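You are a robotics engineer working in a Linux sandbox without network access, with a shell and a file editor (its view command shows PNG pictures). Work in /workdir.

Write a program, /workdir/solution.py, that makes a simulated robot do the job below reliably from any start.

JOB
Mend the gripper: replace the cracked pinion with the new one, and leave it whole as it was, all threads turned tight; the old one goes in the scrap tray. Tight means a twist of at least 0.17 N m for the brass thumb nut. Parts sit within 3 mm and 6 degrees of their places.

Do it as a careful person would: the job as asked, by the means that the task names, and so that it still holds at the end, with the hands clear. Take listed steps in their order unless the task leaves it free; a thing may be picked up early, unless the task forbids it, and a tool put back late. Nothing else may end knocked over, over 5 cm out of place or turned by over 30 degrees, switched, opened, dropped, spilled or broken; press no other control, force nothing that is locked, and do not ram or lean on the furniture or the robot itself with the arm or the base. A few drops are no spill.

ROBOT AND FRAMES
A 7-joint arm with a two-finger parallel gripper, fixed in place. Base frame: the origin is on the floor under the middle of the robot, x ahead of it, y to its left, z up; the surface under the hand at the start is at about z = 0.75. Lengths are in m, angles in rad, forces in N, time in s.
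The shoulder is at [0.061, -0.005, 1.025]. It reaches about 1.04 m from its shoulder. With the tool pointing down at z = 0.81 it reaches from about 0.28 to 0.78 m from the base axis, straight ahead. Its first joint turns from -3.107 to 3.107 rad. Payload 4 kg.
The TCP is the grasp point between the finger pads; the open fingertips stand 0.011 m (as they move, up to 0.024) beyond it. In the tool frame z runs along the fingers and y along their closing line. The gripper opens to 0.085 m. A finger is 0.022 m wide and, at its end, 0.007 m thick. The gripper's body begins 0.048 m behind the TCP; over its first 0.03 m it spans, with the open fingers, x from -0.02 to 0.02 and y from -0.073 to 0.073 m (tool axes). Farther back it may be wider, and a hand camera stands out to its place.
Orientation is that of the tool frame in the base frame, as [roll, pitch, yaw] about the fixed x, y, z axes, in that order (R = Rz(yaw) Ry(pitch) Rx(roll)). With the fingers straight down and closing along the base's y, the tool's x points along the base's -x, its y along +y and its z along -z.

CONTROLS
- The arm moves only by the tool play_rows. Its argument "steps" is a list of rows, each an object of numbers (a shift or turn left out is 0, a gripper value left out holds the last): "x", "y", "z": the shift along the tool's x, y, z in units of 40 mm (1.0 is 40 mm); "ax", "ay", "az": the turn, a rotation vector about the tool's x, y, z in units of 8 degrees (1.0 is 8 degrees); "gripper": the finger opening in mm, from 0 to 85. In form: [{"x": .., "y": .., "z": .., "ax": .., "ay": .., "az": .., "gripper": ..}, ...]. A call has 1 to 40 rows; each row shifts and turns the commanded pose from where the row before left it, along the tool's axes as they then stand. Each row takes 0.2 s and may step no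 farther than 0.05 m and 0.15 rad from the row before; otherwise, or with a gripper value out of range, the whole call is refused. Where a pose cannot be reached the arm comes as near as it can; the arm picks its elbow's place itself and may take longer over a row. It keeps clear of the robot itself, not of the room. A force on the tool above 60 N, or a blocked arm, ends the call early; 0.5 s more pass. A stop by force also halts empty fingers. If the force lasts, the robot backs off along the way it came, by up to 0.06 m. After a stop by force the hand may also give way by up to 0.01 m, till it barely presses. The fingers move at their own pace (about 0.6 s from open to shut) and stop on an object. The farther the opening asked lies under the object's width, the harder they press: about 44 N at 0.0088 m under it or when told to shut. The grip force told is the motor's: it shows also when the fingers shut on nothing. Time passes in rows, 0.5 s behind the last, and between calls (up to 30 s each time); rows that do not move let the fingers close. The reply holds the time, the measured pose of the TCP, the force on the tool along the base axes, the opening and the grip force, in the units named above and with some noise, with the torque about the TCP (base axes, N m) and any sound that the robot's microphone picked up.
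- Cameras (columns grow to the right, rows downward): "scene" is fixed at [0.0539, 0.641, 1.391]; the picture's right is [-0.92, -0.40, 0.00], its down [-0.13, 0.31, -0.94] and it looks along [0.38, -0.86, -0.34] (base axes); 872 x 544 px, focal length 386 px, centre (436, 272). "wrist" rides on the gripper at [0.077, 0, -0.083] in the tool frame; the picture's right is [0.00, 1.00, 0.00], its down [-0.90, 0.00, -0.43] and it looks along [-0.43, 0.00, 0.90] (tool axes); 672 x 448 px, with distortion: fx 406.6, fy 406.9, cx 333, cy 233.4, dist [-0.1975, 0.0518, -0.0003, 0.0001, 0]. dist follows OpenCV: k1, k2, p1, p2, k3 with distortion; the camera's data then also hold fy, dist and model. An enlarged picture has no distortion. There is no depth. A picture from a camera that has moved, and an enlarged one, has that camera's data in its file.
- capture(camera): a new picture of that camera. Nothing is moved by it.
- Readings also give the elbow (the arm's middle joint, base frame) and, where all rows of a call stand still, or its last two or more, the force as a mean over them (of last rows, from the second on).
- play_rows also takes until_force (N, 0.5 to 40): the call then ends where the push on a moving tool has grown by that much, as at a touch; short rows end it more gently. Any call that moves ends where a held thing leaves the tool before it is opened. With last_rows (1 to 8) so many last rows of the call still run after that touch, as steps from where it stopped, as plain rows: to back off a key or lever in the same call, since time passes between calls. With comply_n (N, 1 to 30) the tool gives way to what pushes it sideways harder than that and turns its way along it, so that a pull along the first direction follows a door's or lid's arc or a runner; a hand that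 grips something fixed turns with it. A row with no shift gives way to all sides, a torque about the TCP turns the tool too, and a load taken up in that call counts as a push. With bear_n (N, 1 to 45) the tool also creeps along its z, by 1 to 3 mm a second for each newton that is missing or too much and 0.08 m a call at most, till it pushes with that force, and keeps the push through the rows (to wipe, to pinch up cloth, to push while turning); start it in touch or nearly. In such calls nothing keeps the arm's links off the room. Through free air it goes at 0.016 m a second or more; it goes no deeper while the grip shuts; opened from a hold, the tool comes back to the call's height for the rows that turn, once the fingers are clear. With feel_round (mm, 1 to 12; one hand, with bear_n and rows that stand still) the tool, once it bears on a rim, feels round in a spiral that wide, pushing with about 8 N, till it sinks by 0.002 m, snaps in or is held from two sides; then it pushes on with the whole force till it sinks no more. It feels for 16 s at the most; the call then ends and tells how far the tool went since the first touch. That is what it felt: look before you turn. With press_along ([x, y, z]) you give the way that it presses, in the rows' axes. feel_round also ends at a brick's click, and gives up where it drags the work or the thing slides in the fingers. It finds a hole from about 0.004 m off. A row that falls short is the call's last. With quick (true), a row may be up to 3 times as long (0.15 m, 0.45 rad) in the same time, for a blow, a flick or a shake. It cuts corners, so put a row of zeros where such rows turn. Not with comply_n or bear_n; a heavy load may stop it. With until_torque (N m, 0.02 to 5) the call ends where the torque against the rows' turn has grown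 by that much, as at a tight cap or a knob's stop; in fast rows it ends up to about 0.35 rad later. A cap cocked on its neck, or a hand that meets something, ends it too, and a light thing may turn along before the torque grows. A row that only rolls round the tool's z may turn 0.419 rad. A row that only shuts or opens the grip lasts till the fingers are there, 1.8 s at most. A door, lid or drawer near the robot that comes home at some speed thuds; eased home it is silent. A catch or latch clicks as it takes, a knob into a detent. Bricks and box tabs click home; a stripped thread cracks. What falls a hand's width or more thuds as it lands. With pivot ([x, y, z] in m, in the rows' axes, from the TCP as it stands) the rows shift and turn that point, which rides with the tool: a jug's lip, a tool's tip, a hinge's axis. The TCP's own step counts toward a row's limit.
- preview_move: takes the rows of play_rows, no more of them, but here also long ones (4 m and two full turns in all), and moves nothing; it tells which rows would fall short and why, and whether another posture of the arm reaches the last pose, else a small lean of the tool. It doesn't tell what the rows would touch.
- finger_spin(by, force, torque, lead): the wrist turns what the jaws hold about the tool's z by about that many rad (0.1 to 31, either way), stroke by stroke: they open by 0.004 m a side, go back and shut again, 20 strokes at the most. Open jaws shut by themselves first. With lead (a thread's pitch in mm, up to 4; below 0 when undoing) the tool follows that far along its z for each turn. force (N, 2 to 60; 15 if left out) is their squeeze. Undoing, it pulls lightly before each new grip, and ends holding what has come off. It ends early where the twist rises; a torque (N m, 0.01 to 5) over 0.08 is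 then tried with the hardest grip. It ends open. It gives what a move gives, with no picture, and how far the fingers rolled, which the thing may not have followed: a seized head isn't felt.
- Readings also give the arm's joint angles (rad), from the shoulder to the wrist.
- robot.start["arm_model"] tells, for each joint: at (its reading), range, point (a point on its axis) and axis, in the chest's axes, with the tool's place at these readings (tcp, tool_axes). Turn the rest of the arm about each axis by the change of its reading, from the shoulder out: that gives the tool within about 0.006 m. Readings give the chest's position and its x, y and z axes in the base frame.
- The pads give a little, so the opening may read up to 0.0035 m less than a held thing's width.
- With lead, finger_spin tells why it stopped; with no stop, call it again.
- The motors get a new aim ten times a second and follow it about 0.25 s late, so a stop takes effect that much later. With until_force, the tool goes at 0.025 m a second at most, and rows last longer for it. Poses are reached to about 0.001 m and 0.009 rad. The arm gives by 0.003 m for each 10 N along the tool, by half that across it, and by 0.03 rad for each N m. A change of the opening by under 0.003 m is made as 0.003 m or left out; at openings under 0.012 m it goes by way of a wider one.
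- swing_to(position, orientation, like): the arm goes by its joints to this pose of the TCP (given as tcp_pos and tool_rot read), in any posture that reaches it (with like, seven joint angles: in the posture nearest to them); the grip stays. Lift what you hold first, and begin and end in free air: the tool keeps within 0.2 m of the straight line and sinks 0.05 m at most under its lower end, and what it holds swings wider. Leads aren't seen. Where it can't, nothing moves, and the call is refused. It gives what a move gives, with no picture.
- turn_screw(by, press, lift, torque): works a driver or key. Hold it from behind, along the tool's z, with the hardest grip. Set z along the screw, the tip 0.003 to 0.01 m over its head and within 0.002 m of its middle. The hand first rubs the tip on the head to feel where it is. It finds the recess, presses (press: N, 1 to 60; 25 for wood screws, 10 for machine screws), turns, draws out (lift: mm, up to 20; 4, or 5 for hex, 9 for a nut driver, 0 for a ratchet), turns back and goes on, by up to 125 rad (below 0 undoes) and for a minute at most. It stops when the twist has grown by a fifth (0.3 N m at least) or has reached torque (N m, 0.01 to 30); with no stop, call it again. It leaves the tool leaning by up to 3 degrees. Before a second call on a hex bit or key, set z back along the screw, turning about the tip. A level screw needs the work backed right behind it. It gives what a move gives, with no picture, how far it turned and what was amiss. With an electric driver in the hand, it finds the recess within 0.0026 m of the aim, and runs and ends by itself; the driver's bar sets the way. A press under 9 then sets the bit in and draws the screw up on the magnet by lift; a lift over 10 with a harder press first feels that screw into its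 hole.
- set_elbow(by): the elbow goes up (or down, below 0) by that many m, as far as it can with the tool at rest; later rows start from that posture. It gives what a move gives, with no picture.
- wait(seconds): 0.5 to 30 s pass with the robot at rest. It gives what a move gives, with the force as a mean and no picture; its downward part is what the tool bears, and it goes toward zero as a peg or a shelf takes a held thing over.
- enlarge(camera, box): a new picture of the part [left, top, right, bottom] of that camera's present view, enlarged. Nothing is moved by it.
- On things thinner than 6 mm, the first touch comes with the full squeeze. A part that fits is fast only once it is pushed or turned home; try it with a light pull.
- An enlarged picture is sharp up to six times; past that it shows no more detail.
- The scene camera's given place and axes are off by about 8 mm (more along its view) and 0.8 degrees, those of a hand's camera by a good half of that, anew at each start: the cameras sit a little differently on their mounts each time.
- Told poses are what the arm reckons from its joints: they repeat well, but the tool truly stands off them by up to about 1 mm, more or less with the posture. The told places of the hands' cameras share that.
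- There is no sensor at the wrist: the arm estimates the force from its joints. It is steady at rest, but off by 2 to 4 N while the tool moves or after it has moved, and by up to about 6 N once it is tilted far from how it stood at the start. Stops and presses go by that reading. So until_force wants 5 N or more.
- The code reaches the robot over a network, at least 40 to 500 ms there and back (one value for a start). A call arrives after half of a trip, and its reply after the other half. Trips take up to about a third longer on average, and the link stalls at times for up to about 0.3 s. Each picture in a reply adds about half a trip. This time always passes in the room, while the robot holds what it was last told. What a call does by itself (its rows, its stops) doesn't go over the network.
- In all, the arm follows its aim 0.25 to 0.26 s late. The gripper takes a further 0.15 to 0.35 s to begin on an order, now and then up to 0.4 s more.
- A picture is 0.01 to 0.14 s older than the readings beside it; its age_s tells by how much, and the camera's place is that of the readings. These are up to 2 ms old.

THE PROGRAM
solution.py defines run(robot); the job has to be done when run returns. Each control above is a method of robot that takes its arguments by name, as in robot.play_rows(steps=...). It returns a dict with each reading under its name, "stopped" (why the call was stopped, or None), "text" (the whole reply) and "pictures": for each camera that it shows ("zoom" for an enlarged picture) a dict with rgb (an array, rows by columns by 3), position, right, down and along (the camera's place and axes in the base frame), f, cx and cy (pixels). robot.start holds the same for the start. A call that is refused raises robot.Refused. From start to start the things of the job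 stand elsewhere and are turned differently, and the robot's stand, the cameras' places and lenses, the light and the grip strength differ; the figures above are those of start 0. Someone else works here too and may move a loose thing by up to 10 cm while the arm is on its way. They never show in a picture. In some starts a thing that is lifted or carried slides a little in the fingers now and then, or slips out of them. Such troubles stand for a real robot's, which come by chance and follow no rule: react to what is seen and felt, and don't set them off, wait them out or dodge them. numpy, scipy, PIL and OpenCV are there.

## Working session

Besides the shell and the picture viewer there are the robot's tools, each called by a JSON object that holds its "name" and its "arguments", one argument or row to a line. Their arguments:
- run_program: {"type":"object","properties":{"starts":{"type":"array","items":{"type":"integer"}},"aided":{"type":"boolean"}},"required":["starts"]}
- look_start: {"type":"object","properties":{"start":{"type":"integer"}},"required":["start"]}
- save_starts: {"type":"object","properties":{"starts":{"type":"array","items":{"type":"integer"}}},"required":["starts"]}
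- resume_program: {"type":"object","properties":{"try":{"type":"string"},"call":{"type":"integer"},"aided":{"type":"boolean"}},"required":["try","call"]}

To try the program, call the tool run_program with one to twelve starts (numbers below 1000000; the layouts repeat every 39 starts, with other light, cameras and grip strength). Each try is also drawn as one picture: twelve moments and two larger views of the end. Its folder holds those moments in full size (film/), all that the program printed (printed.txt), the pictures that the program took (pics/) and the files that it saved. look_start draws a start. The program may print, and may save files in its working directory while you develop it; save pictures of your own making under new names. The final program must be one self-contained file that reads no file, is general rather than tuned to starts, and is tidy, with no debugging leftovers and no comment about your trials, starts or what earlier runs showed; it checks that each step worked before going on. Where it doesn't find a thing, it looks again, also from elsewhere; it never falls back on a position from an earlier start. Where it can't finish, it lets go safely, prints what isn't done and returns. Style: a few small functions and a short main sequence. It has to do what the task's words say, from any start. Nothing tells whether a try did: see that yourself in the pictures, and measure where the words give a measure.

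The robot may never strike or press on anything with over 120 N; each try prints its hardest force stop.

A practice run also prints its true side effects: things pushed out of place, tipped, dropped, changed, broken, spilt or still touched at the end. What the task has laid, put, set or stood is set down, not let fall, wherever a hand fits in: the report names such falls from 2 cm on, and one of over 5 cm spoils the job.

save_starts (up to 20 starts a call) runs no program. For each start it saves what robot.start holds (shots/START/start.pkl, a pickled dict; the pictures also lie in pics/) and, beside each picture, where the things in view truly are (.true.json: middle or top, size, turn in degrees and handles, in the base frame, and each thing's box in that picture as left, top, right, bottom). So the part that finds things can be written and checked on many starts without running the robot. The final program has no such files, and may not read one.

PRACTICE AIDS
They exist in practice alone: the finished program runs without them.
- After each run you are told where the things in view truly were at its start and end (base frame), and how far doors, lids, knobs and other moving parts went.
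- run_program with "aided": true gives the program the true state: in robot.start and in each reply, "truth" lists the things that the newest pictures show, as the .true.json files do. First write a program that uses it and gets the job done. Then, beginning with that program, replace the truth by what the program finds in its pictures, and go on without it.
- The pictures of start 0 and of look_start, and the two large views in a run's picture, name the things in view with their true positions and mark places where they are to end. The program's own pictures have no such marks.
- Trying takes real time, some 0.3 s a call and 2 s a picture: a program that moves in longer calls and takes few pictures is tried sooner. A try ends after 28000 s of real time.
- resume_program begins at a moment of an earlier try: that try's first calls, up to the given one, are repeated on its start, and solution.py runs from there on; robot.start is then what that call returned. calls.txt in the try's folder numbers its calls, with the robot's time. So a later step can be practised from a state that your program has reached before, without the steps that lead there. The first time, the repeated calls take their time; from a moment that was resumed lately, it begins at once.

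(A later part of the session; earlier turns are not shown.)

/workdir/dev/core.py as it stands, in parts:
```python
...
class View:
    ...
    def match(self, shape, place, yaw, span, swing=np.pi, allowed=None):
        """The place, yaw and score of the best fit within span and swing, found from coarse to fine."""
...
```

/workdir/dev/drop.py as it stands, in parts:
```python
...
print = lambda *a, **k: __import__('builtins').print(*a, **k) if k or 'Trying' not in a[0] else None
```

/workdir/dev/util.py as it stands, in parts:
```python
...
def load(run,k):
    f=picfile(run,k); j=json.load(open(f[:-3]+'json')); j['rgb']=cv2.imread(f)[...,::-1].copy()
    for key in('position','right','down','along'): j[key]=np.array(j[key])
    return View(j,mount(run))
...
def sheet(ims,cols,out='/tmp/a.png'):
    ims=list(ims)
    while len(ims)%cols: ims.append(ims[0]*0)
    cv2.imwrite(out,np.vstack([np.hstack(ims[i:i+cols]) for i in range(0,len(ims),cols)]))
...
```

{"name": "run_program", "arguments": {
  "starts": [3,4,5,7,8,11,12,15,17,18,19,36],
  "aided": true
}}

```text
start 3: the program ran to its end; ended at 2154 s after 1076 calls; force stops 0; side effects: none; picture: runs/017_start3/film.png
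truly, at the start (base frame, m): new pinion middle [0.382, -0.447, 0.761], turned 16.0 degrees; gripper cover middle [0.506, -0.35, 0.834], turned -135.0 degrees; gripper finger middle [0.479, -0.376, 0.861], turned -135.0 degrees; brass thumb nut middle [0.562, -0.294, 0.832], turned -135.0 degrees; gripper finger middle [0.532, -0.324, 0.861], turned 45.0 degrees; brass thumb nut middle [0.449, -0.407, 0.832], turned -135.0 degrees; scrap tray top [0.236, -0.472, 0.754], turned -175.0 degrees
truly, at the end (base frame, m): jaw rack middle [0.493, -0.35, 0.823], turned -135.0 degrees; jaw rack middle [0.518, -0.351, 0.823], turned 45.0 degrees; brass bush middle [0.583, -0.431, 0.756], turned -124.0 degrees; gripper cover middle [0.506, -0.351, 0.834], turned -135.0 degrees; gripper finger middle [0.281, -0.317, 0.764], turned -2.0 degrees; brass thumb nut middle [0.562, -0.294, 0.832], turned 165.0 degrees; gripper finger middle [0.532, -0.324, 0.861], turned 45.0 degrees; brass thumb nut middle [0.449, -0.407, 0.832], turned -121.0 degrees; cracked pinion middle [0.237, -0.473, 0.765], turned -147.0 degrees; scrap tray top [0.236, -0.472, 0.754], turned -175.0 degrees; leaflet middle [0.698, -0.487, 0.883], turned -149.0 degrees; scrap tray middle [0.236, -0.472, 0.763], turned -175.0 degrees
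The gripper is mended.

start 4: the program ran to its end; ended at 990 s after 388 calls; force stops 0; side effects: none; picture: runs/017_start4/film.png
truly, at the start (base frame, m): new pinion middle [0.461, -0.416, 0.761], turned 14.0 degrees; gripper cover middle [0.576, -0.35, 0.834], turned -135.0 degrees; gripper finger middle [0.55, -0.376, 0.861], turned -135.0 degrees; brass thumb nut middle [0.633, -0.294, 0.832], turned -135.0 degrees; gripper finger middle [0.602, -0.324, 0.861], turned 45.0 degrees; brass thumb nut middle [0.52, -0.407, 0.832], turned -135.0 degrees; scrap tray top [0.337, -0.464, 0.754], turned 47.0 degrees
truly, at the end (base frame, m): jaw rack middle [0.564, -0.349, 0.823], turned -135.0 degrees; jaw rack middle [0.588, -0.351, 0.823], turned 45.0 degrees; new pinion middle [0.461, -0.416, 0.761], turned 14.0 degrees; brass bush middle [0.447, -0.221, 0.756], turned -135.0 degrees; gripper cover middle [0.638, -0.04, 0.765], turned -135.0 degrees; gripper finger middle [0.45, -0.307, 0.785], turned -135.0 degrees; brass thumb nut middle [0.637, -0.19, 0.757], turned 41.0 degrees; gripper finger middle [0.537, -0.22, 0.785], turned 45.0 degrees; brass thumb nut middle [0.368, -0.329, 0.757], turned 46.0 degrees; cracked pinion middle [0.344, -0.462, 0.765], turned -139.0 degrees; scrap tray top [0.337, -0.464, 0.754], turned 47.0 degrees; scrap tray middle [0.337, -0.464, 0.763], turned 47.0 degrees
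The gripper is not mended: the hand cannot get at the cracked pinion.

start 5: the program ran to its end; ended at 1659 s after 758 calls; force stops 0; side effects: none; picture: runs/017_start5/film.png
truly, at the start (base frame, m): new pinion middle [0.413, -0.201, 0.761], turned -122.0 degrees; gripper cover middle [0.612, -0.244, 0.834], turned -135.0 degrees; gripper finger middle [0.585, -0.27, 0.861], turned -135.0 degrees; brass thumb nut middle [0.668, -0.187, 0.832], turned -135.0 degrees; gripper finger middle [0.638, -0.218, 0.861], turned 45.0 degrees; brass thumb nut middle [0.555, -0.301, 0.832], turned -135.0 degrees; scrap tray top [0.465, -0.325, 0.754], turned 14.0 degrees
truly, at the end (base frame, m): jaw rack middle [0.599, -0.244, 0.823], turned -135.0 degrees; jaw rack middle [0.624, -0.245, 0.823], turned 45.0 degrees; new pinion middle [0.612, -0.244, 0.82], turned -74.0 degrees; brass bush middle [0.612, -0.244, 0.837], turned -113.0 degrees; gripper cover middle [0.545, -0.11, 0.766], turned -140.0 degrees; gripper finger middle [0.465, -0.115, 0.762], turned -136.0 degrees; brass thumb nut middle [0.747, -0.178, 0.757], turned 113.0 degrees; gripper finger middle [0.535, -0.054, 0.763], turned 45.0 degrees; brass thumb nut middle [0.555, -0.301, 0.832], turned -129.0 degrees; cracked pinion middle [0.466, -0.325, 0.765], turned -134.0 degrees; scrap tray top [0.465, -0.325, 0.754], turned 14.0 degrees; leaflet middle [0.658, -0.488, 0.883], turned -133.0 degrees; scrap tray middle [0.465, -0.325, 0.763], turned 14.0 degrees
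The gripper is not mended: the hand cannot get at the finger.

start 7: the program ran to its end; ended at 837 s after 394 calls; force stops 0; side effects: gripper pinion old was dropped, not set down; picture: runs/017_start7/film.png
truly, at the start (base frame, m): new pinion middle [0.412, -0.288, 0.761], turned 117.0 degrees; gripper cover middle [0.612, -0.315, 0.834], turned -135.0 degrees; gripper finger middle [0.585, -0.341, 0.861], turned -135.0 degrees; brass thumb nut middle [0.668, -0.258, 0.832], turned -135.0 degrees; gripper finger middle [0.638, -0.289, 0.861], turned 45.0 degrees; brass thumb nut middle [0.555, -0.371, 0.832], turned -135.0 degrees; scrap tray top [0.519, -0.227, 0.754], turned -131.0 degrees; scrap tray middle [0.519, -0.227, 0.763], turned -131.0 degrees
truly, at the end (base frame, m): jaw rack middle [0.599, -0.315, 0.823], turned -135.0 degrees; jaw rack middle [0.624, -0.315, 0.823], turned 44.0 degrees; new pinion middle [0.412, -0.288, 0.761], turned 117.0 degrees; brass bush middle [0.723, -0.124, 0.756], turned -113.0 degrees; gripper cover middle [0.423, -0.125, 0.765], turned -135.0 degrees; gripper finger middle [0.483, -0.424, 0.785], turned -136.0 degrees; brass thumb nut middle [0.573, -0.105, 0.757], turned 42.0 degrees; gripper finger middle [0.642, -0.155, 0.785], turned 46.0 degrees; brass thumb nut middle [0.432, -0.495, 0.757], turned 59.0 degrees; cracked pinion middle [0.528, -0.233, 0.765], turned -128.0 degrees; scrap tray top [0.519, -0.227, 0.754], turned -131.0 degrees; scrap tray middle [0.519, -0.227, 0.763], turned -131.0 degrees
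The gripper is not mended: the hand cannot get at the cracked pinion.

start 8: the program ran to its end; ended at 985 s after 469 calls; force stops 0; side effects: none; picture: runs/017_start8/film.png
truly, at the start (base frame, m): jaw rack middle [0.458, -0.385, 0.823], turned -135.0 degrees; new pinion middle [0.293, -0.431, 0.761], turned -56.0 degrees; gripper cover middle [0.47, -0.385, 0.834], turned -135.0 degrees; gripper finger middle [0.444, -0.412, 0.861], turned -135.0 degrees; brass thumb nut middle [0.527, -0.329, 0.832], turned -135.0 degrees; gripper finger middle [0.496, -0.359, 0.861], turned 45.0 degrees; brass thumb nut middle [0.414, -0.442, 0.832], turned -135.0 degrees; scrap tray top [0.21, -0.536, 0.754], turned 163.0 degrees
truly, at the end (base frame, m): jaw rack middle [0.458, -0.385, 0.823], turned -135.0 degrees; jaw rack middle [0.483, -0.385, 0.823], turned 45.0 degrees; new pinion middle [0.293, -0.431, 0.761], turned -56.0 degrees; brass bush middle [0.341, -0.314, 0.756], turned 136.0 degrees; gripper cover middle [0.67, -0.206, 0.765], turned -135.0 degrees; gripper finger middle [0.361, -0.515, 0.785], turned -135.0 degrees; brass thumb nut middle [0.521, -0.215, 0.757], turned 50.0 degrees; gripper finger middle [0.43, -0.256, 0.785], turned 45.0 degrees; brass thumb nut middle [0.251, -0.355, 0.757], turned 48.0 degrees; cracked pinion middle [0.172, -0.991, 0.761], turned -21.0 degrees; scrap tray top [0.21, -0.535, 0.754], turned 163.0 degrees; notebook middle [0.166, -1.114, 0.756], turned -129.0 degrees; oil can middle [0.364, -0.972, 0.843], turned -120.0 degrees; short wooden cylinder middle [-0.095, -1.064, 0.81], turned -135.0 degrees; medium wooden cylinder middle [-0.152, -1.149, 0.825], turned -135.0 degrees
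The gripper is not mended: it went wrong too often with the cracked pinion.

start 11: the program ran to its end; ended at 1889 s after 878 calls; force stops 0; side effects: none; picture: runs/017_start11/film.png
truly, at the start (base frame, m): new pinion middle [0.514, -0.519, 0.761], turned -43.0 degrees; gripper cover middle [0.647, -0.35, 0.834], turned -135.0 degrees; gripper finger middle [0.621, -0.376, 0.861], turned -135.0 degrees; brass thumb nut middle [0.704, -0.294, 0.832], turned -135.0 degrees; gripper finger middle [0.673, -0.324, 0.861], turned 45.0 degrees; brass thumb nut middle [0.59, -0.407, 0.832], turned -135.0 degrees; scrap tray top [0.44, -0.313, 0.754], turned -37.0 degrees
truly, at the end (base frame, m): jaw rack middle [0.633, -0.35, 0.823], turned -135.0 degrees; gripper cover middle [0.648, -0.35, 0.834], turned -135.0 degrees; gripper finger middle [0.62, -0.377, 0.861], turned -135.0 degrees; brass thumb nut middle [0.704, -0.294, 0.832], turned -172.0 degrees; gripper finger middle [0.673, -0.324, 0.861], turned 45.0 degrees; brass thumb nut middle [0.59, -0.407, 0.832], turned -124.0 degrees; cracked pinion middle [0.442, -0.315, 0.765], turned -135.0 degrees; scrap tray top [0.44, -0.313, 0.754], turned -37.0 degrees; leaflet middle [0.814, -0.472, 0.883], turned -137.0 degrees; scrap tray middle [0.44, -0.313, 0.763], turned -37.0 degrees
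The gripper is mended.

start 12: the program ran to its end; ended at 1572 s after 725 calls; force stops 0; side effects: none; picture: runs/017_start12/film.png
truly, at the start (base frame, m): new pinion middle [0.32, -0.423, 0.761], turned -26.0 degrees; gripper cover middle [0.541, -0.385, 0.834], turned -135.0 degrees; gripper finger middle [0.515, -0.412, 0.861], turned -135.0 degrees; brass thumb nut middle [0.598, -0.329, 0.832], turned -135.0 degrees; gripper finger middle [0.567, -0.359, 0.861], turned 45.0 degrees; brass thumb nut middle [0.484, -0.442, 0.832], turned -135.0 degrees; scrap tray top [0.253, -0.608, 0.754], turned -115.0 degrees
truly, at the end (base frame, m): jaw rack middle [0.529, -0.385, 0.823], turned -135.0 degrees; jaw rack middle [0.554, -0.385, 0.823], turned 45.0 degrees; gripper cover middle [0.541, -0.385, 0.834], turned -135.0 degrees; gripper finger middle [0.511, -0.327, 0.764], turned -138.0 degrees; brass thumb nut middle [0.598, -0.329, 0.832], turned -158.0 degrees; gripper finger middle [0.694, -0.443, 0.762], turned -110.0 degrees; brass thumb nut middle [0.451, -0.393, 0.757], turned 56.0 degrees; cracked pinion middle [0.254, -0.608, 0.765], turned -135.0 degrees; scrap tray top [0.253, -0.608, 0.754], turned -115.0 degrees; leaflet middle [0.701, -0.599, 0.883], turned -141.0 degrees
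The gripper is mended.

start 15: the program ran to its end; ended at 1120 s after 546 calls; force stops 0; side effects: none; picture: runs/017_start15/film.png
truly, at the start (base frame, m): new pinion middle [0.74, 0.101, 0.761], turned 5.0 degrees; gripper cover middle [0.705, 0.21, 0.834], turned -90.0 degrees; gripper finger middle [0.705, 0.173, 0.861], turned -90.0 degrees; brass thumb nut middle [0.705, 0.29, 0.832], turned -90.0 degrees; gripper finger middle [0.705, 0.247, 0.861], turned 90.0 degrees; brass thumb nut middle [0.705, 0.13, 0.832], turned -90.0 degrees; scrap tray top [0.745, -0.161, 0.754], turned -95.0 degrees
truly, at the end (base frame, m): jaw rack middle [0.695, 0.202, 0.823], turned -90.0 degrees; jaw rack middle [0.714, 0.219, 0.823], turned 90.0 degrees; new pinion middle [0.705, 0.21, 0.82], turned -92.0 degrees; brass bush middle [0.737, 0.184, 0.828], turned -24.0 degrees; gripper cover middle [0.601, 0.288, 0.775], turned -77.0 degrees; gripper finger middle [0.584, 0.17, 0.785], turned -90.0 degrees; gripper finger middle [0.651, 0.366, 0.785], turned 131.0 degrees; brass thumb nut middle [0.585, 0.05, 0.757], turned 12.0 degrees; cracked pinion middle [0.746, -0.159, 0.765], turned -88.0 degrees; scrap tray top [0.745, -0.161, 0.754], turned -95.0 degrees; scrap tray middle [0.745, -0.161, 0.763], turned -95.0 degrees
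The gripper is not mended: the hand cannot get at the thumb nut.

start 17: the program ran to its end; ended at 146 s after 81 calls; force stops 0; side effects: none; picture: runs/017_start17/film.png
truly, at the start (base frame, m): new pinion middle [0.447, -0.609, 0.761], turned 129.0 degrees; gripper cover middle [0.576, -0.421, 0.834], turned -135.0 degrees; gripper finger middle [0.55, -0.447, 0.861], turned -135.0 degrees; brass thumb nut middle [0.633, -0.364, 0.832], turned -135.0 degrees; gripper finger middle [0.602, -0.395, 0.861], turned 45.0 degrees; brass thumb nut middle [0.52, -0.477, 0.832], turned -135.0 degrees; scrap tray top [0.34, -0.547, 0.754], turned -62.0 degrees
truly, at the end (base frame, m): jaw rack middle [0.564, -0.421, 0.823], turned -135.0 degrees; new pinion middle [0.447, -0.609, 0.761], turned 129.0 degrees; gripper cover middle [0.576, -0.421, 0.834], turned -135.0 degrees; gripper finger middle [0.485, -0.41, 0.785], turned -130.0 degrees; brass thumb nut middle [0.633, -0.364, 0.832], turned -135.0 degrees; gripper finger middle [0.602, -0.395, 0.861], turned 45.0 degrees; brass thumb nut middle [0.52, -0.477, 0.832], turned -135.0 degrees; scrap tray top [0.34, -0.547, 0.754], turned -62.0 degrees; scrap tray middle [0.34, -0.547, 0.763], turned -62.0 degrees
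The gripper is not mended: the hand cannot get at the finger.

start 18: the program ran to its end; ended at 1645 s after 916 calls; force stops 0; side effects: gripper bush is still touched; picture: runs/017_start18/film.png
truly, at the start (base frame, m): new pinion middle [0.524, -0.486, 0.761], turned 58.0 degrees; gripper cover middle [0.647, -0.35, 0.834], turned -135.0 degrees; gripper finger middle [0.621, -0.376, 0.861], turned -135.0 degrees; brass thumb nut middle [0.704, -0.294, 0.832], turned -135.0 degrees; gripper finger middle [0.673, -0.324, 0.861], turned 45.0 degrees; brass thumb nut middle [0.59, -0.407, 0.832], turned -135.0 degrees; scrap tray top [0.374, -0.586, 0.754], turned -145.0 degrees
truly, at the end (base frame, m): jaw rack middle [0.629, -0.355, 0.823], turned -135.0 degrees; jaw rack middle [0.661, -0.349, 0.823], turned 45.0 degrees; new pinion middle [0.661, -0.336, 0.826], turned 135.0 degrees; brass bush middle [0.65, -0.352, 1.031], turned -140.0 degrees; gripper cover middle [0.709, -0.05, 0.765], turned -135.0 degrees; gripper finger middle [0.517, -0.31, 0.785], turned -135.0 degrees; brass thumb nut middle [0.707, -0.191, 0.757], turned 31.0 degrees; gripper finger middle [0.607, -0.22, 0.785], turned 45.0 degrees; brass thumb nut middle [0.486, -0.4, 0.757], turned 32.0 degrees; cracked pinion middle [0.626, -0.362, 0.829], turned -131.0 degrees; leaflet middle [0.794, -0.583, 0.883], turned -144.0 degrees
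The gripper is not mended: it went wrong too often with the bush.

start 19: the program ran to its end; ended at 687 s after 299 calls; force stops 0; side effects: none; picture: runs/017_start19/film.png
truly, at the start (base frame, m): jaw rack middle [0.518, -0.351, 0.823], turned 45.0 degrees; new pinion middle [0.349, -0.529, 0.761], turned 139.0 degrees; gripper cover middle [0.506, -0.35, 0.834], turned -135.0 degrees; gripper finger middle [0.479, -0.376, 0.861], turned -135.0 degrees; brass thumb nut middle [0.562, -0.294, 0.832], turned -135.0 degrees; gripper finger middle [0.532, -0.324, 0.861], turned 45.0 degrees; brass thumb nut middle [0.449, -0.407, 0.832], turned -135.0 degrees; scrap tray top [0.279, -0.417, 0.754], turned 169.0 degrees; scrap tray middle [0.279, -0.417, 0.763], turned 169.0 degrees; leaflet middle [0.653, -0.504, 0.883], turned -120.0 degrees
truly, at the end (base frame, m): jaw rack middle [0.493, -0.349, 0.823], turned -135.0 degrees; jaw rack middle [0.518, -0.35, 0.823], turned 45.0 degrees; new pinion middle [0.349, -0.529, 0.761], turned 139.0 degrees; gripper cover middle [0.506, -0.35, 0.834], turned -135.0 degrees; gripper finger middle [0.376, -0.309, 0.785], turned -135.0 degrees; brass thumb nut middle [0.566, -0.189, 0.757], turned 37.0 degrees; gripper finger middle [0.465, -0.221, 0.785], turned 45.0 degrees; brass thumb nut middle [0.376, -0.221, 0.757], turned 26.0 degrees; scrap tray top [0.279, -0.417, 0.754], turned 169.0 degrees
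The gripper is not mended: there is no room on the table for the cover.

start 36: the program ran to its end; ended at 1255 s after 556 calls; force stops 0; side effects: none; picture: runs/017_start36/film.png
truly, at the start (base frame, m): new pinion middle [0.136, -0.424, 0.761], turned -97.0 degrees; gripper cover middle [0.26, -0.555, 0.834], turned -180.0 degrees; gripper finger middle [0.223, -0.555, 0.861], turned -180.0 degrees; brass thumb nut middle [0.34, -0.555, 0.832], turned -180.0 degrees; gripper finger middle [0.297, -0.555, 0.861], turned 0.0 degrees; brass thumb nut middle [0.18, -0.555, 0.832], turned -180.0 degrees; scrap tray top [0.088, -0.578, 0.754], turned -33.0 degrees; scrap tray middle [0.088, -0.578, 0.763], turned -33.0 degrees
truly, at the end (base frame, m): jaw rack middle [0.251, -0.546, 0.823], turned -180.0 degrees; jaw rack middle [0.268, -0.564, 0.823], turned 0.0 degrees; new pinion middle [0.136, -0.424, 0.761], turned -97.0 degrees; brass bush middle [0.36, -0.426, 0.756], turned -89.0 degrees; gripper cover middle [-0.109, -0.516, 0.765], turned 180.0 degrees; gripper finger middle [0.231, -0.436, 0.785], turned -180.0 degrees; brass thumb nut middle [0.42, -0.485, 0.757], turned 1.0 degrees; gripper finger middle [0.264, -0.311, 0.762], turned -87.0 degrees; brass thumb nut middle [0.041, -0.446, 0.757], turned 17.0 degrees; cracked pinion middle [0.26, -0.555, 0.82], turned 180.0 degrees; scrap tray top [0.088, -0.578, 0.754], turned -33.0 degrees; scrap tray middle [0.088, -0.578, 0.763], turned -33.0 degrees
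The gripper is not mended: it went wrong too often with the cracked pinion.
```

```bash
cd /workdir; for s in 3 4 5 7 8 11 12 15 17 18 19 36; do grep '## RESULT' runs/017_start$s/log.txt | awk -v s=$s '{print s"."NR, $0}'; done | sed 's/## RESULT //; s/[][]/ /g' > /tmp/res.txt; python3 - <<'E'
import re,collections
R=collections.defaultdict(list)
for l in open('/tmp/res.txt'):
    m=re.match(r'(\S+) (.*?) (from|unseen)(.*)',l)
    if m[3]=='unseen': R[m[2]].append(m[1]+' unseen'); continue
    v=[float(x) for x in re.findall(r'-?[\d.]+',m[4])]
    if v[6]<3 and abs(v[5])<1.5 and (abs(v[3])>125 or abs(v[4])>65): R[m[2]].append('T')
    else: R[m[2]].append('%s(%d,%d>%d,%d,%d t%d)'%(m[1],v[0],v[1],round(v[3]),round(v[4]),round(v[5]),v[6]))
for k,v in R.items(): print(k,len(v),'table upright',v.count('T'),' '.join(x for x in v if x!='T'))
E
grep -h '^!! \(take_off\|put_on\|scrap\)' runs/017_start*/log.txt | grep -v slipped | sort | uniq -c
```

```text
finger 16 table upright 7 3.1(-63,120>-135,182,-2 t87) 8.2(37,0>37,0,77 t0) 11.1(-38,0>-37,1,77 t0) 12.1(-64,120>20,62,-2 t87) 12.12(39,0>67,-149,-4 t95) 18.1(37,0>37,0,77 t0) 19.1(-38,0>-37,0,77 t0) 36.1(-37,0>-38,0,77 t0) 36.2(38,0>3,244,-4 t95)
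thumb nut 31 table upright 12 3.3(-77,96>-79,30,74 t0) 3.10(110,34>118,44,0 t0) 4.1(79,0>80,0,80 t0) 4.2(-80,0>-80,0,80 t0) 5.2(-79,0>-80,-1,80 t0) 5.9(80,0>81,-1,80 t0) 5.10(78,-3>81,-1,80 t0) 5.11(81,0>143,-50,0 t180) 11.2(-80,0>-80,0,80 t0) 12.3(80,0>80,-1,80 t0) 12.4(-80,0>-81,0,80 t0) 12.11(-78,107>-69,58,0 t180) 15.2(79,0>79,0,80 t0) 15.9(-88,20>-161,121,0 t180) 18.2(79,0>80,-1,80 t0) 18.3(-80,0>-81,0,80 t0) 19.2(80,0>79,-1,80 t0) 36.3(80,0>80,0,80 t0) 36.4(-80,0>-80,0,80 t0)
cover 14 table upright 8 5.7(0,0>48,141,-2 t177) 7.3(0,0>0,-1,69 t0) 11.3(0,0>0,0,69 t0) 11.8(0,0>0,-1,69 t0) 15.4(0,-1>-1,1,69 t0) 15.8(43,59>77,104,0 t17)
cracked pinion 8 table upright 2 4.4(-249,88>-243,85,4 t0) 5.5(-1,0>1,-1,59 t0) 7.5(-3,126>-2,116,4 t0) 11.5(0,0>0,0,59 t0) 12.7(0,0>0,0,59 t0) 18.6(-96,6>-18,4,54 t67)
new pinion 6 table upright 3 3.6(0,0>0,1,59 t0) 11.6(0,0>0,-1,59 t0) 18.7(0,0>15,-1,55 t90)
bush 12 table upright 5 3.7(0,0>-3,-31,66 t90) 5.4(0,0>1,-1,81 t0) 11.7(0,0>0,0,81 t0) 12.6(0,0>0,0,81 t0) 12.9(0,0>0,0,81 t0) 15.5(0,0>-27,-32,66 t90) 18.5(0,0>0,0,81 t0)
      1 !! put_on Mishap the arm was held up
      7 !! put_on Mishap the bush does not go on
      6 !! put_on Mishap the cover does not go on
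      1 !! put_on Mishap the thumb nut does not go on
      1 !! put_on Stuck the hand cannot get at the finger
      1 !! put_on Stuck the hand cannot get at the thumb nut
      8 !! scrap Mishap the cracked pinion was not gripped
      2 !! scrap Stuck the hand cannot get at the cracked pinion
      1 !! take_off Mishap the arm was held up
      1 !! take_off Stuck the hand cannot get at the finger
      1 !! take_off Stuck there is no room on the table for the cover
```

```bash
cd /workdir && grep -n '^!! \(take_off\|put_on\|scrap\)' runs/017_start*/log.txt | grep -v slipped | cut -c10-120 | awk -F: '{k=$1 $3; if(!(k in s)){s[k]=1; print}}'; n=$(grep -n '^== scrap' runs/017_start8/log.txt | head -1 | cut -d: -f1); tail -n +$n runs/017_start8/log.txt | grep -E "^(==|!!|##)|match|stopped|heard|truth" | cut -c1-190 | head -40;  n=$(grep -n '^== scrap' runs/017_start36/log.txt | head -1 | cut -d: -f1); tail -n +$n runs/017_start36/log.txt | cut -c1-170 | head -32
```

```text
start11/log.txt:878:!! put_on Mishap the thumb nut does not go on
start11/log.txt:1156:!! put_on Mishap the arm was held up
start15/log.txt:751:!! put_on Stuck the hand cannot get at the thumb nut
start17/log.txt:120:!! take_off Stuck the hand cannot get at the finger
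start18/log.txt:723:!! put_on Mishap the bush does not go on
start19/log.txt:397:!! take_off Stuck there is no room on the table for the cover
start3/log.txt:743:!! put_on Mishap the cover does not go on
start36/log.txt:413:!! take_off Mishap the arm was held up
start36/log.txt:588:!! scrap Mishap the cracked pinion was not gripped
start4/log.txt:524:!! scrap Stuck the hand cannot get at the cracked pinion
start5/log.txt:1010:!! put_on Stuck the hand cannot get at the finger
start7/log.txt:547:!! scrap Stuck the hand cannot get at the cracked pinion
== scrap cracked pinion
   match tray score 0.84 [ 210.7 -536.1  750. ] -16.5 moved [0.4 0.3] span 200 grain 0.97 err [ 1.3 -0.  -0. ] 0.5
   match tray score 0.79 [ 210.6 -536.5  750. ] -16.5 moved [-0.2 -0.4] span 5 grain 0.37 err [ 1.2 -0.5  0.1] 0.5
== pick cracked pinion
   match cracked score 0.31 [ 469.5 -386.   809. ] 45.0 moved [-0.2 -0.4] span 5 grain 0.12 err [ 0.  -0.6 -0. ] -0.0
      truth cracked pinion [ 470. -385.  809.] -135.0 tilt 1
   match cracked score -0.02 [ 466.8 -388.3  809.1] 60.1 moved [-2.6 -2.7] span 4 grain 0.14 err [-2.4 -3.1 -0. ] -14.9
## DROP cracked pinion
!! scrap Mishap the cracked pinion slipped out of the hand
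      truth cracked pinion [ 172. -991.  750.] -21.0 tilt 0
      truth scrap tray [ 210. -535.  750.] 163.0 tilt None
      truth scrap tray [ 210. -535.  750.] 163.0 tilt 0
== scrap cracked pinion
394 play 5 t 951.9 [ 360.1 -425.5  895. ] e [ 0.2 -0.2 -0.1] [-2.  0. -5.] F [-0.3 -0.2 -0.3] op 32.7 0 q [ 0.3 -2. ] 
395 play 22 t 957.0 [ 357.1 -344.8 1039.8] e [ 0.1 -0.7  0.3] [-0. -1. -3.] F [ 0.2 -1.5 -0.6] op 32.7 0 q [-0.2 -0. ] 
396 capture pic 103 
397 play g85 t 958.7 [ 357.  -344.7 1039.8] e [-0.1 -0.3  0.2] [ 1.  1. -4.] F [ 0.3 -1.4 -0.7] op 85.1 0 q [-0.2 -0. ] 
398 play 15 t 962.5 [  87.3 -554.7 1043.2] e [-0.1 -0.9  0.1] [ 5. -0.  2.] F [-0.2 -0.1  0.8] op 85.1 0 q [0.1 0.1] 
399 capture pic 104 
   match tray score 0.83 [  89.2 -577.9  750. ] -33.6 moved [-0.1  0.4] span 200 grain 0.99 err [ 0.1 -0.3  0.1] -0.6
400 enlarge pic 105 [209.0, 153.0, 454.0, 316.0]
   match tray score 0.78 [  88.9 -578.5  750. ] -33.6 moved [-0.3 -0.6] span 5 grain 0.37 err [ 0.2 -1.   0.5] -0.6
== pick cracked pinion
401 play g32 t 966.7 [  87.1 -554.4 1042.7] e [-0.2 -0.1 -0.4] [4. 2. 2.] F [-0.1  0.2  0.6] op 31.9 0 q [0.1 0.1] 
402 play 17 t 970.8 [ 259.8 -555.9  894.2] e [-0.  -0.5 -1.3] [ 7.  2. -1.] F [-1.1 -0.4  1.1] op 31.9 0 q [ 0.4 -1.7] 
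403 play 2 t 971.8 [ 260.5 -555.2  883.2] e [0.7 0.2 0.3] [ 7. -1.  2.] F [-0.5 -1.   0.8] op 31.9 0 q [ 0.4 -1.7] 
404 enlarge pic 106 [237.0, 192.0, 426.0, 318.0]
   match cracked score 0.24 [ 260.1 -554.9  809. ] -0.0 moved [-0.4 -0. ] span 5 grain 0.12 err [-0.9 -0.4  0. ] -0.0
405 play g85 t 974.0 [ 260.3 -555.3  883.2] e [ 0.1 -0.   0.2] [4. 0. 2.] F [-0.7 -1.1  0.6] op 85.1 0 q [ 0.4 -1.7] 
406 play 2 t 975.1 [ 259.2 -555.5  894.4] e [-1.  -0.2 -0.6] [4. 0. 2.] F [-0.1 -0.5 -1.4] op 85.1 0 q [ 0.4 -1.7] 
407 play 19 t 979.5 [ 250.4 -527.4 1042.5] e [ 0.9  0.3 -0. ] [-7.  3. -5.] F [-0.1 -1.7 -0.6] op 85.1 0 q [0. 0.] 
408 capture pic 107 
   match cracked score 0.27 [ 260.4 -553.8  750. ] -0.0 moved [-0.1  1.1] span 200 grain 0.99 err [ -0.2   1.  -58.9] -0.0
409 enlarge pic 108 [275.0, 198.0, 387.0, 272.0]
   match cracked score 0.22 [ 260.7 -553.8  750. ] -0.0 moved [0.3 0. ] span 5 grain 0.17 err [ -0.1   1.1 -58.8] -0.0
410 play 3 t 982.2 [ 248.4 -562.9 1041.6] e [-0.5  0.1 -0.6] [ 4.  1. -0.] F [-0.2 -0.1  0.2] op 85.1 0 q [0. 0.] 
411 capture pic 109 
   match cracked score 0.25 [ 261.3 -546.   750. ] 4.9 moved [ 0.8 48.9] span 200 grain 0.99 err [  0.3   8.8 -59.2] 4.9
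412 enlarge pic 110 [258.0, 244.0, 370.0, 318.0]
   match cracked score 0.25 [ 260.2 -545.   750. ] 6.0 moved [-1.  1.] span 5 grain 0.17 err [ -1.    9.6 -59.3] 6.0
413 play 11 t 986.4 [  12.3 -563.3 1041.8] e [ 0.4 -0.4 -0. ] [-1. -2. -1.] F [ 1.1 -0.3  0.1] op 85.1 0 q [0.2 0.1] 
414 capture pic 111 
   match cracked score 0.22 [   9.7 -712.8  750. ] 4.9 moved [  -0.8 -118.1] span 200 grain 1.02 err [-251.2 -158.   -59.1] 4.9
415 enlarge pic 112 [266.0, 74.0, 378.0, 149.0]
```

```bash
cd /workdir/dev && cat >> util.py <<'E'
def drop(tag,run='017'):
    s,k=tag.split('.'); return pickle.load(open(f'/workdir/runs/{run}_start{s}/drop{k}.pkl','rb'))
TOPPLED='3.1 12.1 12.12 36.2 5.11 12.11 15.9 5.7 15.8 18.6 18.7 3.7 15.5 3.3 4.4'.split()
E
cat > t5.py <<'E'
from util import *
ims=[]
for t in TOPPLED:
    d=drop(t); im=cv2.resize(d['views'][1]['rgb'][...,::-1],(336,224),interpolation=cv2.INTER_AREA); cv2.putText(im,t,(3,14),0,0.5,(0,255,255),1); ims.append(im)
d=drop('19.3'); ims.append(cv2.resize(np.dstack([d['bare']*255]*3).astype(np.uint8)[100:500],(336,224),interpolation=cv2.INTER_AREA))
sheet(ims,4)
E
python3 t5.py; cd ..; sed -n '1148,1156p' runs/017_start11/log.txt | cut -c1-420; sed -n '408,413p' runs/017_start36/log.txt | cut -c1-420; sed -n '815,840p' runs/017_start11/log.txt | cut -c1-150
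```

```text
841 play 6 t 1832.0 [ 620.1 -376.4  885. ] e [-0.3  0.3 -0.6] [-0.  3.  4.] F [ 3.4 -0.2 -1.2] op 29.2 0 q [-0.3  1.3] 
842 play g0 t 1833.2 [ 619.9 -376.7  885.3] e [-0.5  0.  -0.3] [-1.  0.  2.] F [ 3.6 -0.2 -0.9] op 20.7 40 q [-0.3  1.3] 
843 enlarge pic 212 [57.0, 75.0, 617.0, 448.0]
      truth jaw rack [ 635. -350.  806.] -134.0 tilt 0
      truth gripper finger [ 621. -376.  827.] -135.0 tilt 0
   match finger score 0.37 [ 614.8 -381.   857.9] 43.8 moved [-4.3 -3.5] span 4 grain 0.33 err [-5.3 -4.1 30.8] -1.2
844 play 3 t 1834.7 [ 620.7 -377.3  885.2] e [-0.  -0.8 11.8] [-3. -1.  2.] F [-0.3  1.7 13.3] op 20.7 40 q [-0.3  1.3] 
!! insert Mishap the arm was held up
!! put_on Mishap the arm was held up
   match cover score 0.37 [ 260.3 -556.   819.3] 0.2 moved [ 0.1 -0.2] span 4 grain 0.34 err [-0.8 -0.5 -0.8] 0.2
## DROP cover
309 play g36 t 775.3 [ 259.  -556.2  863.2] e [  0.   -0.6 -18.4] [ 1.  0. -7.] F [ 0.5 -1.  -2.3] op 36.5 0 q [ 0.1 -1.8] 
310 play g0 t 776.5 [ 258.9 -556.   863. ] e [ -0.1  -0.4 -18.6] [-2. -0. -1.] F [-0.6 -1.  -1.7] op 32.7 42 q [ 0.1 -1.8] 
!! pick Mishap the arm was held up
!! take_off Mishap the arm was held up
594 enlarge pic 161 [257.0, 188.0, 409.0, 289.0]
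## RESULT thumb nut from [-165.3   44.1    0. ] to [-171.5   49.1    0. ] tilt 0
== put_on thumb nut
== pick thumb nut
595 play g39 t 1217.8 [ 514.3 -389.9  945.6] e [-0.2 -0.4  0.9] [-0.  3.  1.] F [ 0.7  0.4 -1.4] op 39.6 0 q [-0.6  1.6] 
596 play 33 t 1225.0 [ 491.2 -438.1  893.6] e [ 0.2 -1.1 -1.1] [ 2. -2. -5.] F [0.2 0.5 0.3] op 39.6 0 q [ 0.2 -1.5] 
597 play 5 t 1226.6 [ 491.1 -436.9  807.2] e [ 0.1  0.1 -0.4] [ 2. -2. -5.] F [ 1.6  0.1 -0.5] op 39.6 0 q [ 0.2 -1.5] 
598 enlarge pic 162 [252.0, 227.0, 418.0, 338.0]
   match nut score 0.89 [ 490.1 -437.6  750.3] 94.0 moved [-0.5  0.4] span 5 grain 0.10 err [-0.3 -0.5  0.7] 0.0
599 play 2 t 1227.8 [ 490.6 -437.3  800.5] e [-0.1  0.2  0.2] [ 3. -3.  6.] F [ 1.7  0.  -0.6] op 39.6 0 q [ 0.2 -1.4] 
600 play 6 10 t 1229.6 [ 490.5 -437.   777.8] e [-0.2  0.5 -0.3] [ 3. -3.  6.] F [0.9 0.2 0.3] op 39.6 0 q [ 0.2 -1.4] 
601 play 2 t 1230.5 [ 490.4 -436.9  777.9] e [-0.3  0.6 -0.2] [-5.  2. -3.] F [0.3 0.3 0.2] op 39.6 0 q [ 0.2 -1.4] 
602 play 2 t 1231.5 [ 491.3 -437.9  777.7] e [ 0.6 -0.4 -0.4] [-5.  2. -3.] F [ 0.2  0.1 -0.2] op 39.6 0 q [ 0.2 -1.4] 
603 play 2 t 1232.5 [ 491.3 -437.9  777.5] e [ 0.6 -0.4 -0.6] [-3.  4. -3.] F [ 0.3  0.1 -0.2] op 39.6 0 q [ 0.2 -1.4] 
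604 play 2 t 1233.5 [ 490.4 -437.6  777.8] e [-0.3 -0.1 -0.3] [ 3. -3.  6.] F [-1.4 -1.3 -0.3] op 39.6 0 q [ 0.2 -1.4] 
605 play g0 t 1234.7 [ 490.5 -437.6  777.8] e [-0.1 -0.1 -0.1] [ 2. -2.  4.] F [-1.5 -1.2  0. ] op 24.0 40 q [ 0.2 -1.4] 
606 enlarge pic 163 [227.0, 265.0, 444.0, 410.0]
      truth brass thumb nut [ 490. -437.  750.] 94.0 tilt 0
   match nut score 0.86 [ 489.9 -437.9  750.4] 94.4 moved [-0.1 -0.3] span 4 grain 0.11 err [ 0.6 -0.7  0.7] 0.0
== insert thumb nut
607 play 6 t 1236.6 [ 489.7 -438.   895.5] e [-0.9 -0.5  0.3] [ 4. -2.  6.] F [ 2.   1.4 -2.7] op 24.0 40 q [ 0.2 -1.4] 
608 play 30 t 1243.2 [ 591.6 -406.4  895.3] e [0.3 0.1 0.1] [-2.  2. -3.] F [-1.   1.9 -0.5] op 24.0 40 q [-0.4  1.3] 
609 play 2 t 1244.2 [ 591.4 -406.9  886.4] e [ 0.1 -0.4  1. ] [-3.  2.  4.] F [-0.1  0.9  0. ] op 24.0 40 q [-0.4  1.3] 
610 enlarge pic 164 [227.0, 265.0, 444.0, 410.0]
      truth brass thumb nut [ 590. -408.  859.] -86.0 tilt 0
   match nut score 0.79 [ 591.2 -407.6  859.5] -85.7 moved [0.2 0.3] span 4 grain 0.11 err [1.3 1.1 0.3] 0.0
```

View /tmp/a.png

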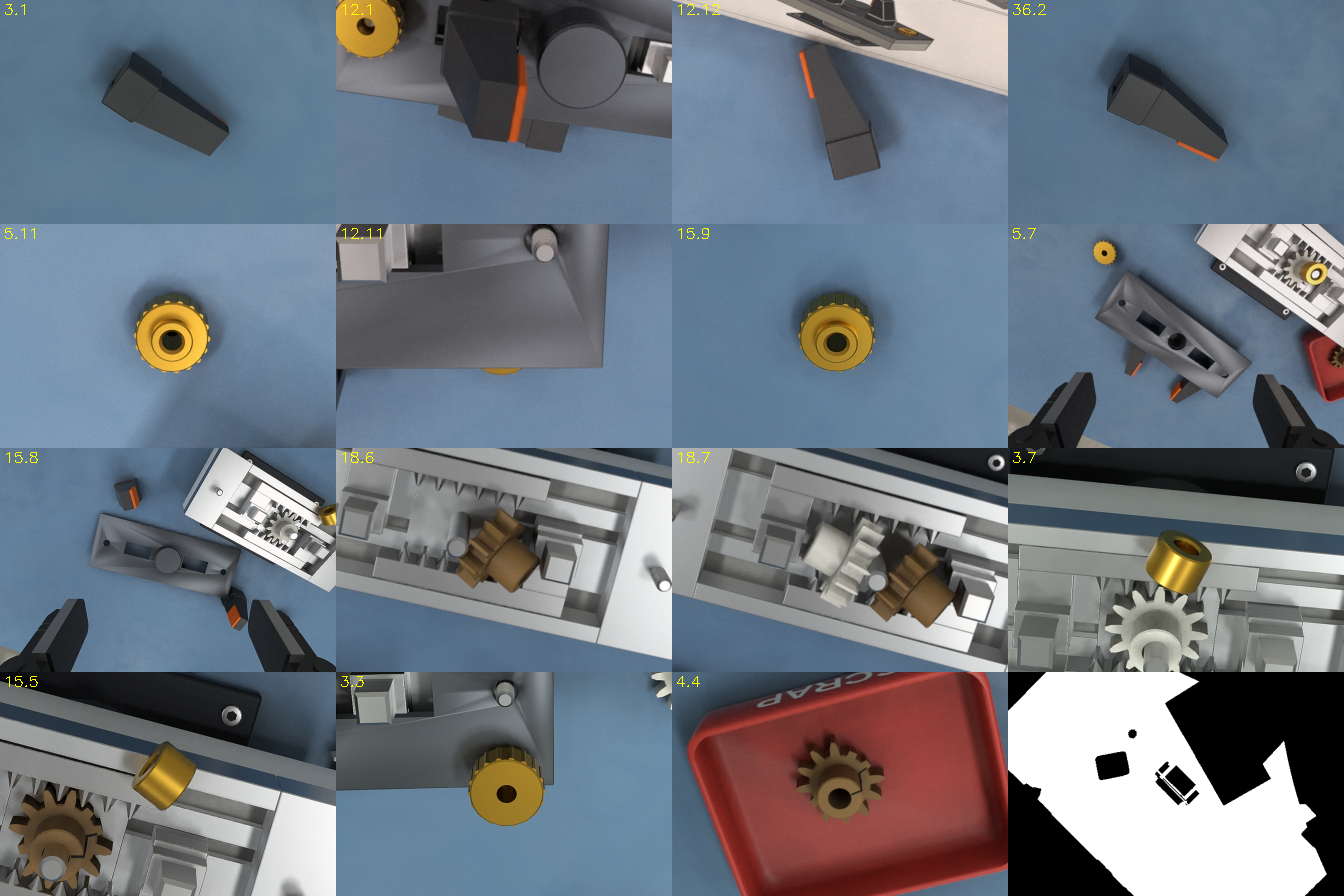

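```bash
cd /workdir; sed -n '378,397p' runs/017_start19/log.txt | cut -c1-120; sed -n '840,878p' runs/017_start11/log.txt | grep ' 8 t' | cut -c1-120;  grep calibrated runs/017_start11/log.txt; python3 dev/util.py 3 0.6 017_start19:$(grep -o 'pic [0-9]*' runs/017_start19/log.txt | tail -3 | cut -c5- | paste -sd,)
```

```text
283 play g39 t 664.1 [ 374.9 -221.6  777.9] e [-0.1 -0.5  0. ] [-0. -0. -1.] F [-0.5  1.3  1.7] op 40.1 0 q [ 0.1 -1.6] 
284 play 5 t 665.8 [ 375.5 -221.7  808.1] e [ 0.6 -0.1  0. ] [-0. -0. -2.] F [-0.2  0.2 -1.2] op 40.1 0 q [ 0.2 -1.6] 
285 enlarge pic 75 [249.0, 210.0, 403.0, 313.0]
      truth brass thumb nut [ 376. -221.  750.] 26.0 tilt 0
   match nut score 0.92 [ 375.7 -220.2  750. ] 25.0 moved [ 0.2 -0.6] span 5 grain 0.10 err [-0.6 -0.   0. ] 0.0
== take_off cover
286 play 5 t 668.2 [ 375.3 -221.8  894.8] e [ 0.1 -0.2 -0.2] [-0. -0.  0.] F [-1.4  0.6 -0.6] op 40.1 0 q [ 0.2 -1.6] 
287 play 22 t 673.3 [ 507.1  -72.8 1039.3] e [-0.4 -0.4  0.1] [-0. -0. -1.] F [-1.6 -0.3 -0.4] op 40.1 0 q [-0.3 -0.1] 
288 capture pic 76 
289 play 2 t 675.1 [ 531.7  -70.1 1041.8] e [ 0.4 -0.4 -0.1] [ 5. -1. -3.] F [-1.8  0.8 -0.8] op 40.1 0 q [-0.3 -0.1] 
290 capture pic 77 
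291 play 6 t 678.4 [ 643.  -114.8 1042.1] e [-0.4  1.   0.2] [-2. -1.  3.] F [ 0.1 -0.1 -0.4] op 40.1 0 q [-0.2 -0.1] 
292 capture pic 78 
293 play 6 t 680.9 [ 555.3  -38.8 1044.3] e [ 0.1 -0.   0.9] [-2. -3. -5.] F [ 0.7 -0.1  0.7] op 40.1 0 q [-0.3 -0.1] 
294 capture pic 79 
295 play 3 t 683.0 [ 584.3  -28.3 1043.9] e [ 0.6  0.1 -0.3] [5. 3. 1.] F [-0.9 -1.1 -0.7] op 40.1 0 q [-0.3 -0.1] 
296 capture pic 80 
297 play 3 t 685.0 [ 612.3  -26.9 1043.4] e [0.  0.4 0.4] [2. 2. 4.] F [-1.  -1.2 -0.5] op 40.1 0 q [-0.3 -0.1] 
298 capture pic 81 
!! take_off Stuck there is no room on the table for the cover
615 play 11 8 t 1251.6 [ 591.3 -405.9  858.6] e [0.6 0.1 9.7] [ 2. -2. -2.] F [ 1.1  0.1 -1.6] op 23.6 40 q [-0.4  1.3] 
618 play 11 8 t 1256.2 [ 591.2 -405.9  858.5] e [ 1.  -0.5  9.6] [ 1. -3. -1.] F [ 1.1 -0.6 -4. ] op 23.6 40 q [-0.4  1.
623 play 11 8 t 1263.5 [ 590.8 -406.5  858.9] e [ 0.4  0.3 10. ] [ 2. -1. -2.] F [3.  0.5 1.6] op 23.6 40 q [-0.4  1.3] 
626 play 11 8 t 1268.2 [ 590.8 -406.3  858.9] e [-0.6 -0.5 10. ] [ 3. -1. -2.] F [ 3.2 -0.1  2.3] op 23.6 40 q [-0.4  1.
629 play 11 8 t 1273.5 [ 590.7 -406.4  859.1] e [ 0.7 -0.8 10.2] [ 1. -3. -2.] F [ 3.2 -1.7 -0.3] op 23.6 40 q [-0.4  1.
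632 play 11 8 t 1278.6 [ 591.  -406.4  858.9] e [ 0.3  1.2 10. ] [ 2. -3. -2.] F [ 2.2 -0.9 -1.1] op 23.6 40 q [-0.4  1.
635 play 11 8 t 1283.7 [ 591.5 -405.5  858.9] e [-0.4 -0.4 10. ] [-1.  0. -2.] F [1.3 0.3 0.2] op 23.6 40 q [-0.4  1.3] 
639 play 11 8 t 1289.9 [ 591.  -406.2  859.4] e [ 1.9 -0.7 10.5] [ 1. -6. -0.] F [ 3.4 -0.5 -1.3] op 23.6 40 q [-0.4  1.
645 play 11 8 t 1298.6 [ 590.6 -406.6  859.6] e [-0.6  1.  10.7] [2. 0. 2.] F [ 0.1  2.2 -1. ] op 23.6 40 q [-0.4  1.3] 
== calibrated True mount [-1.62, -4.62, 2.67, -2.35, 5.89, -4.39] centre [646.9, -350.21, 750.0] yaw 45.09 bias [ 0.6  0.5 -0.4]
```

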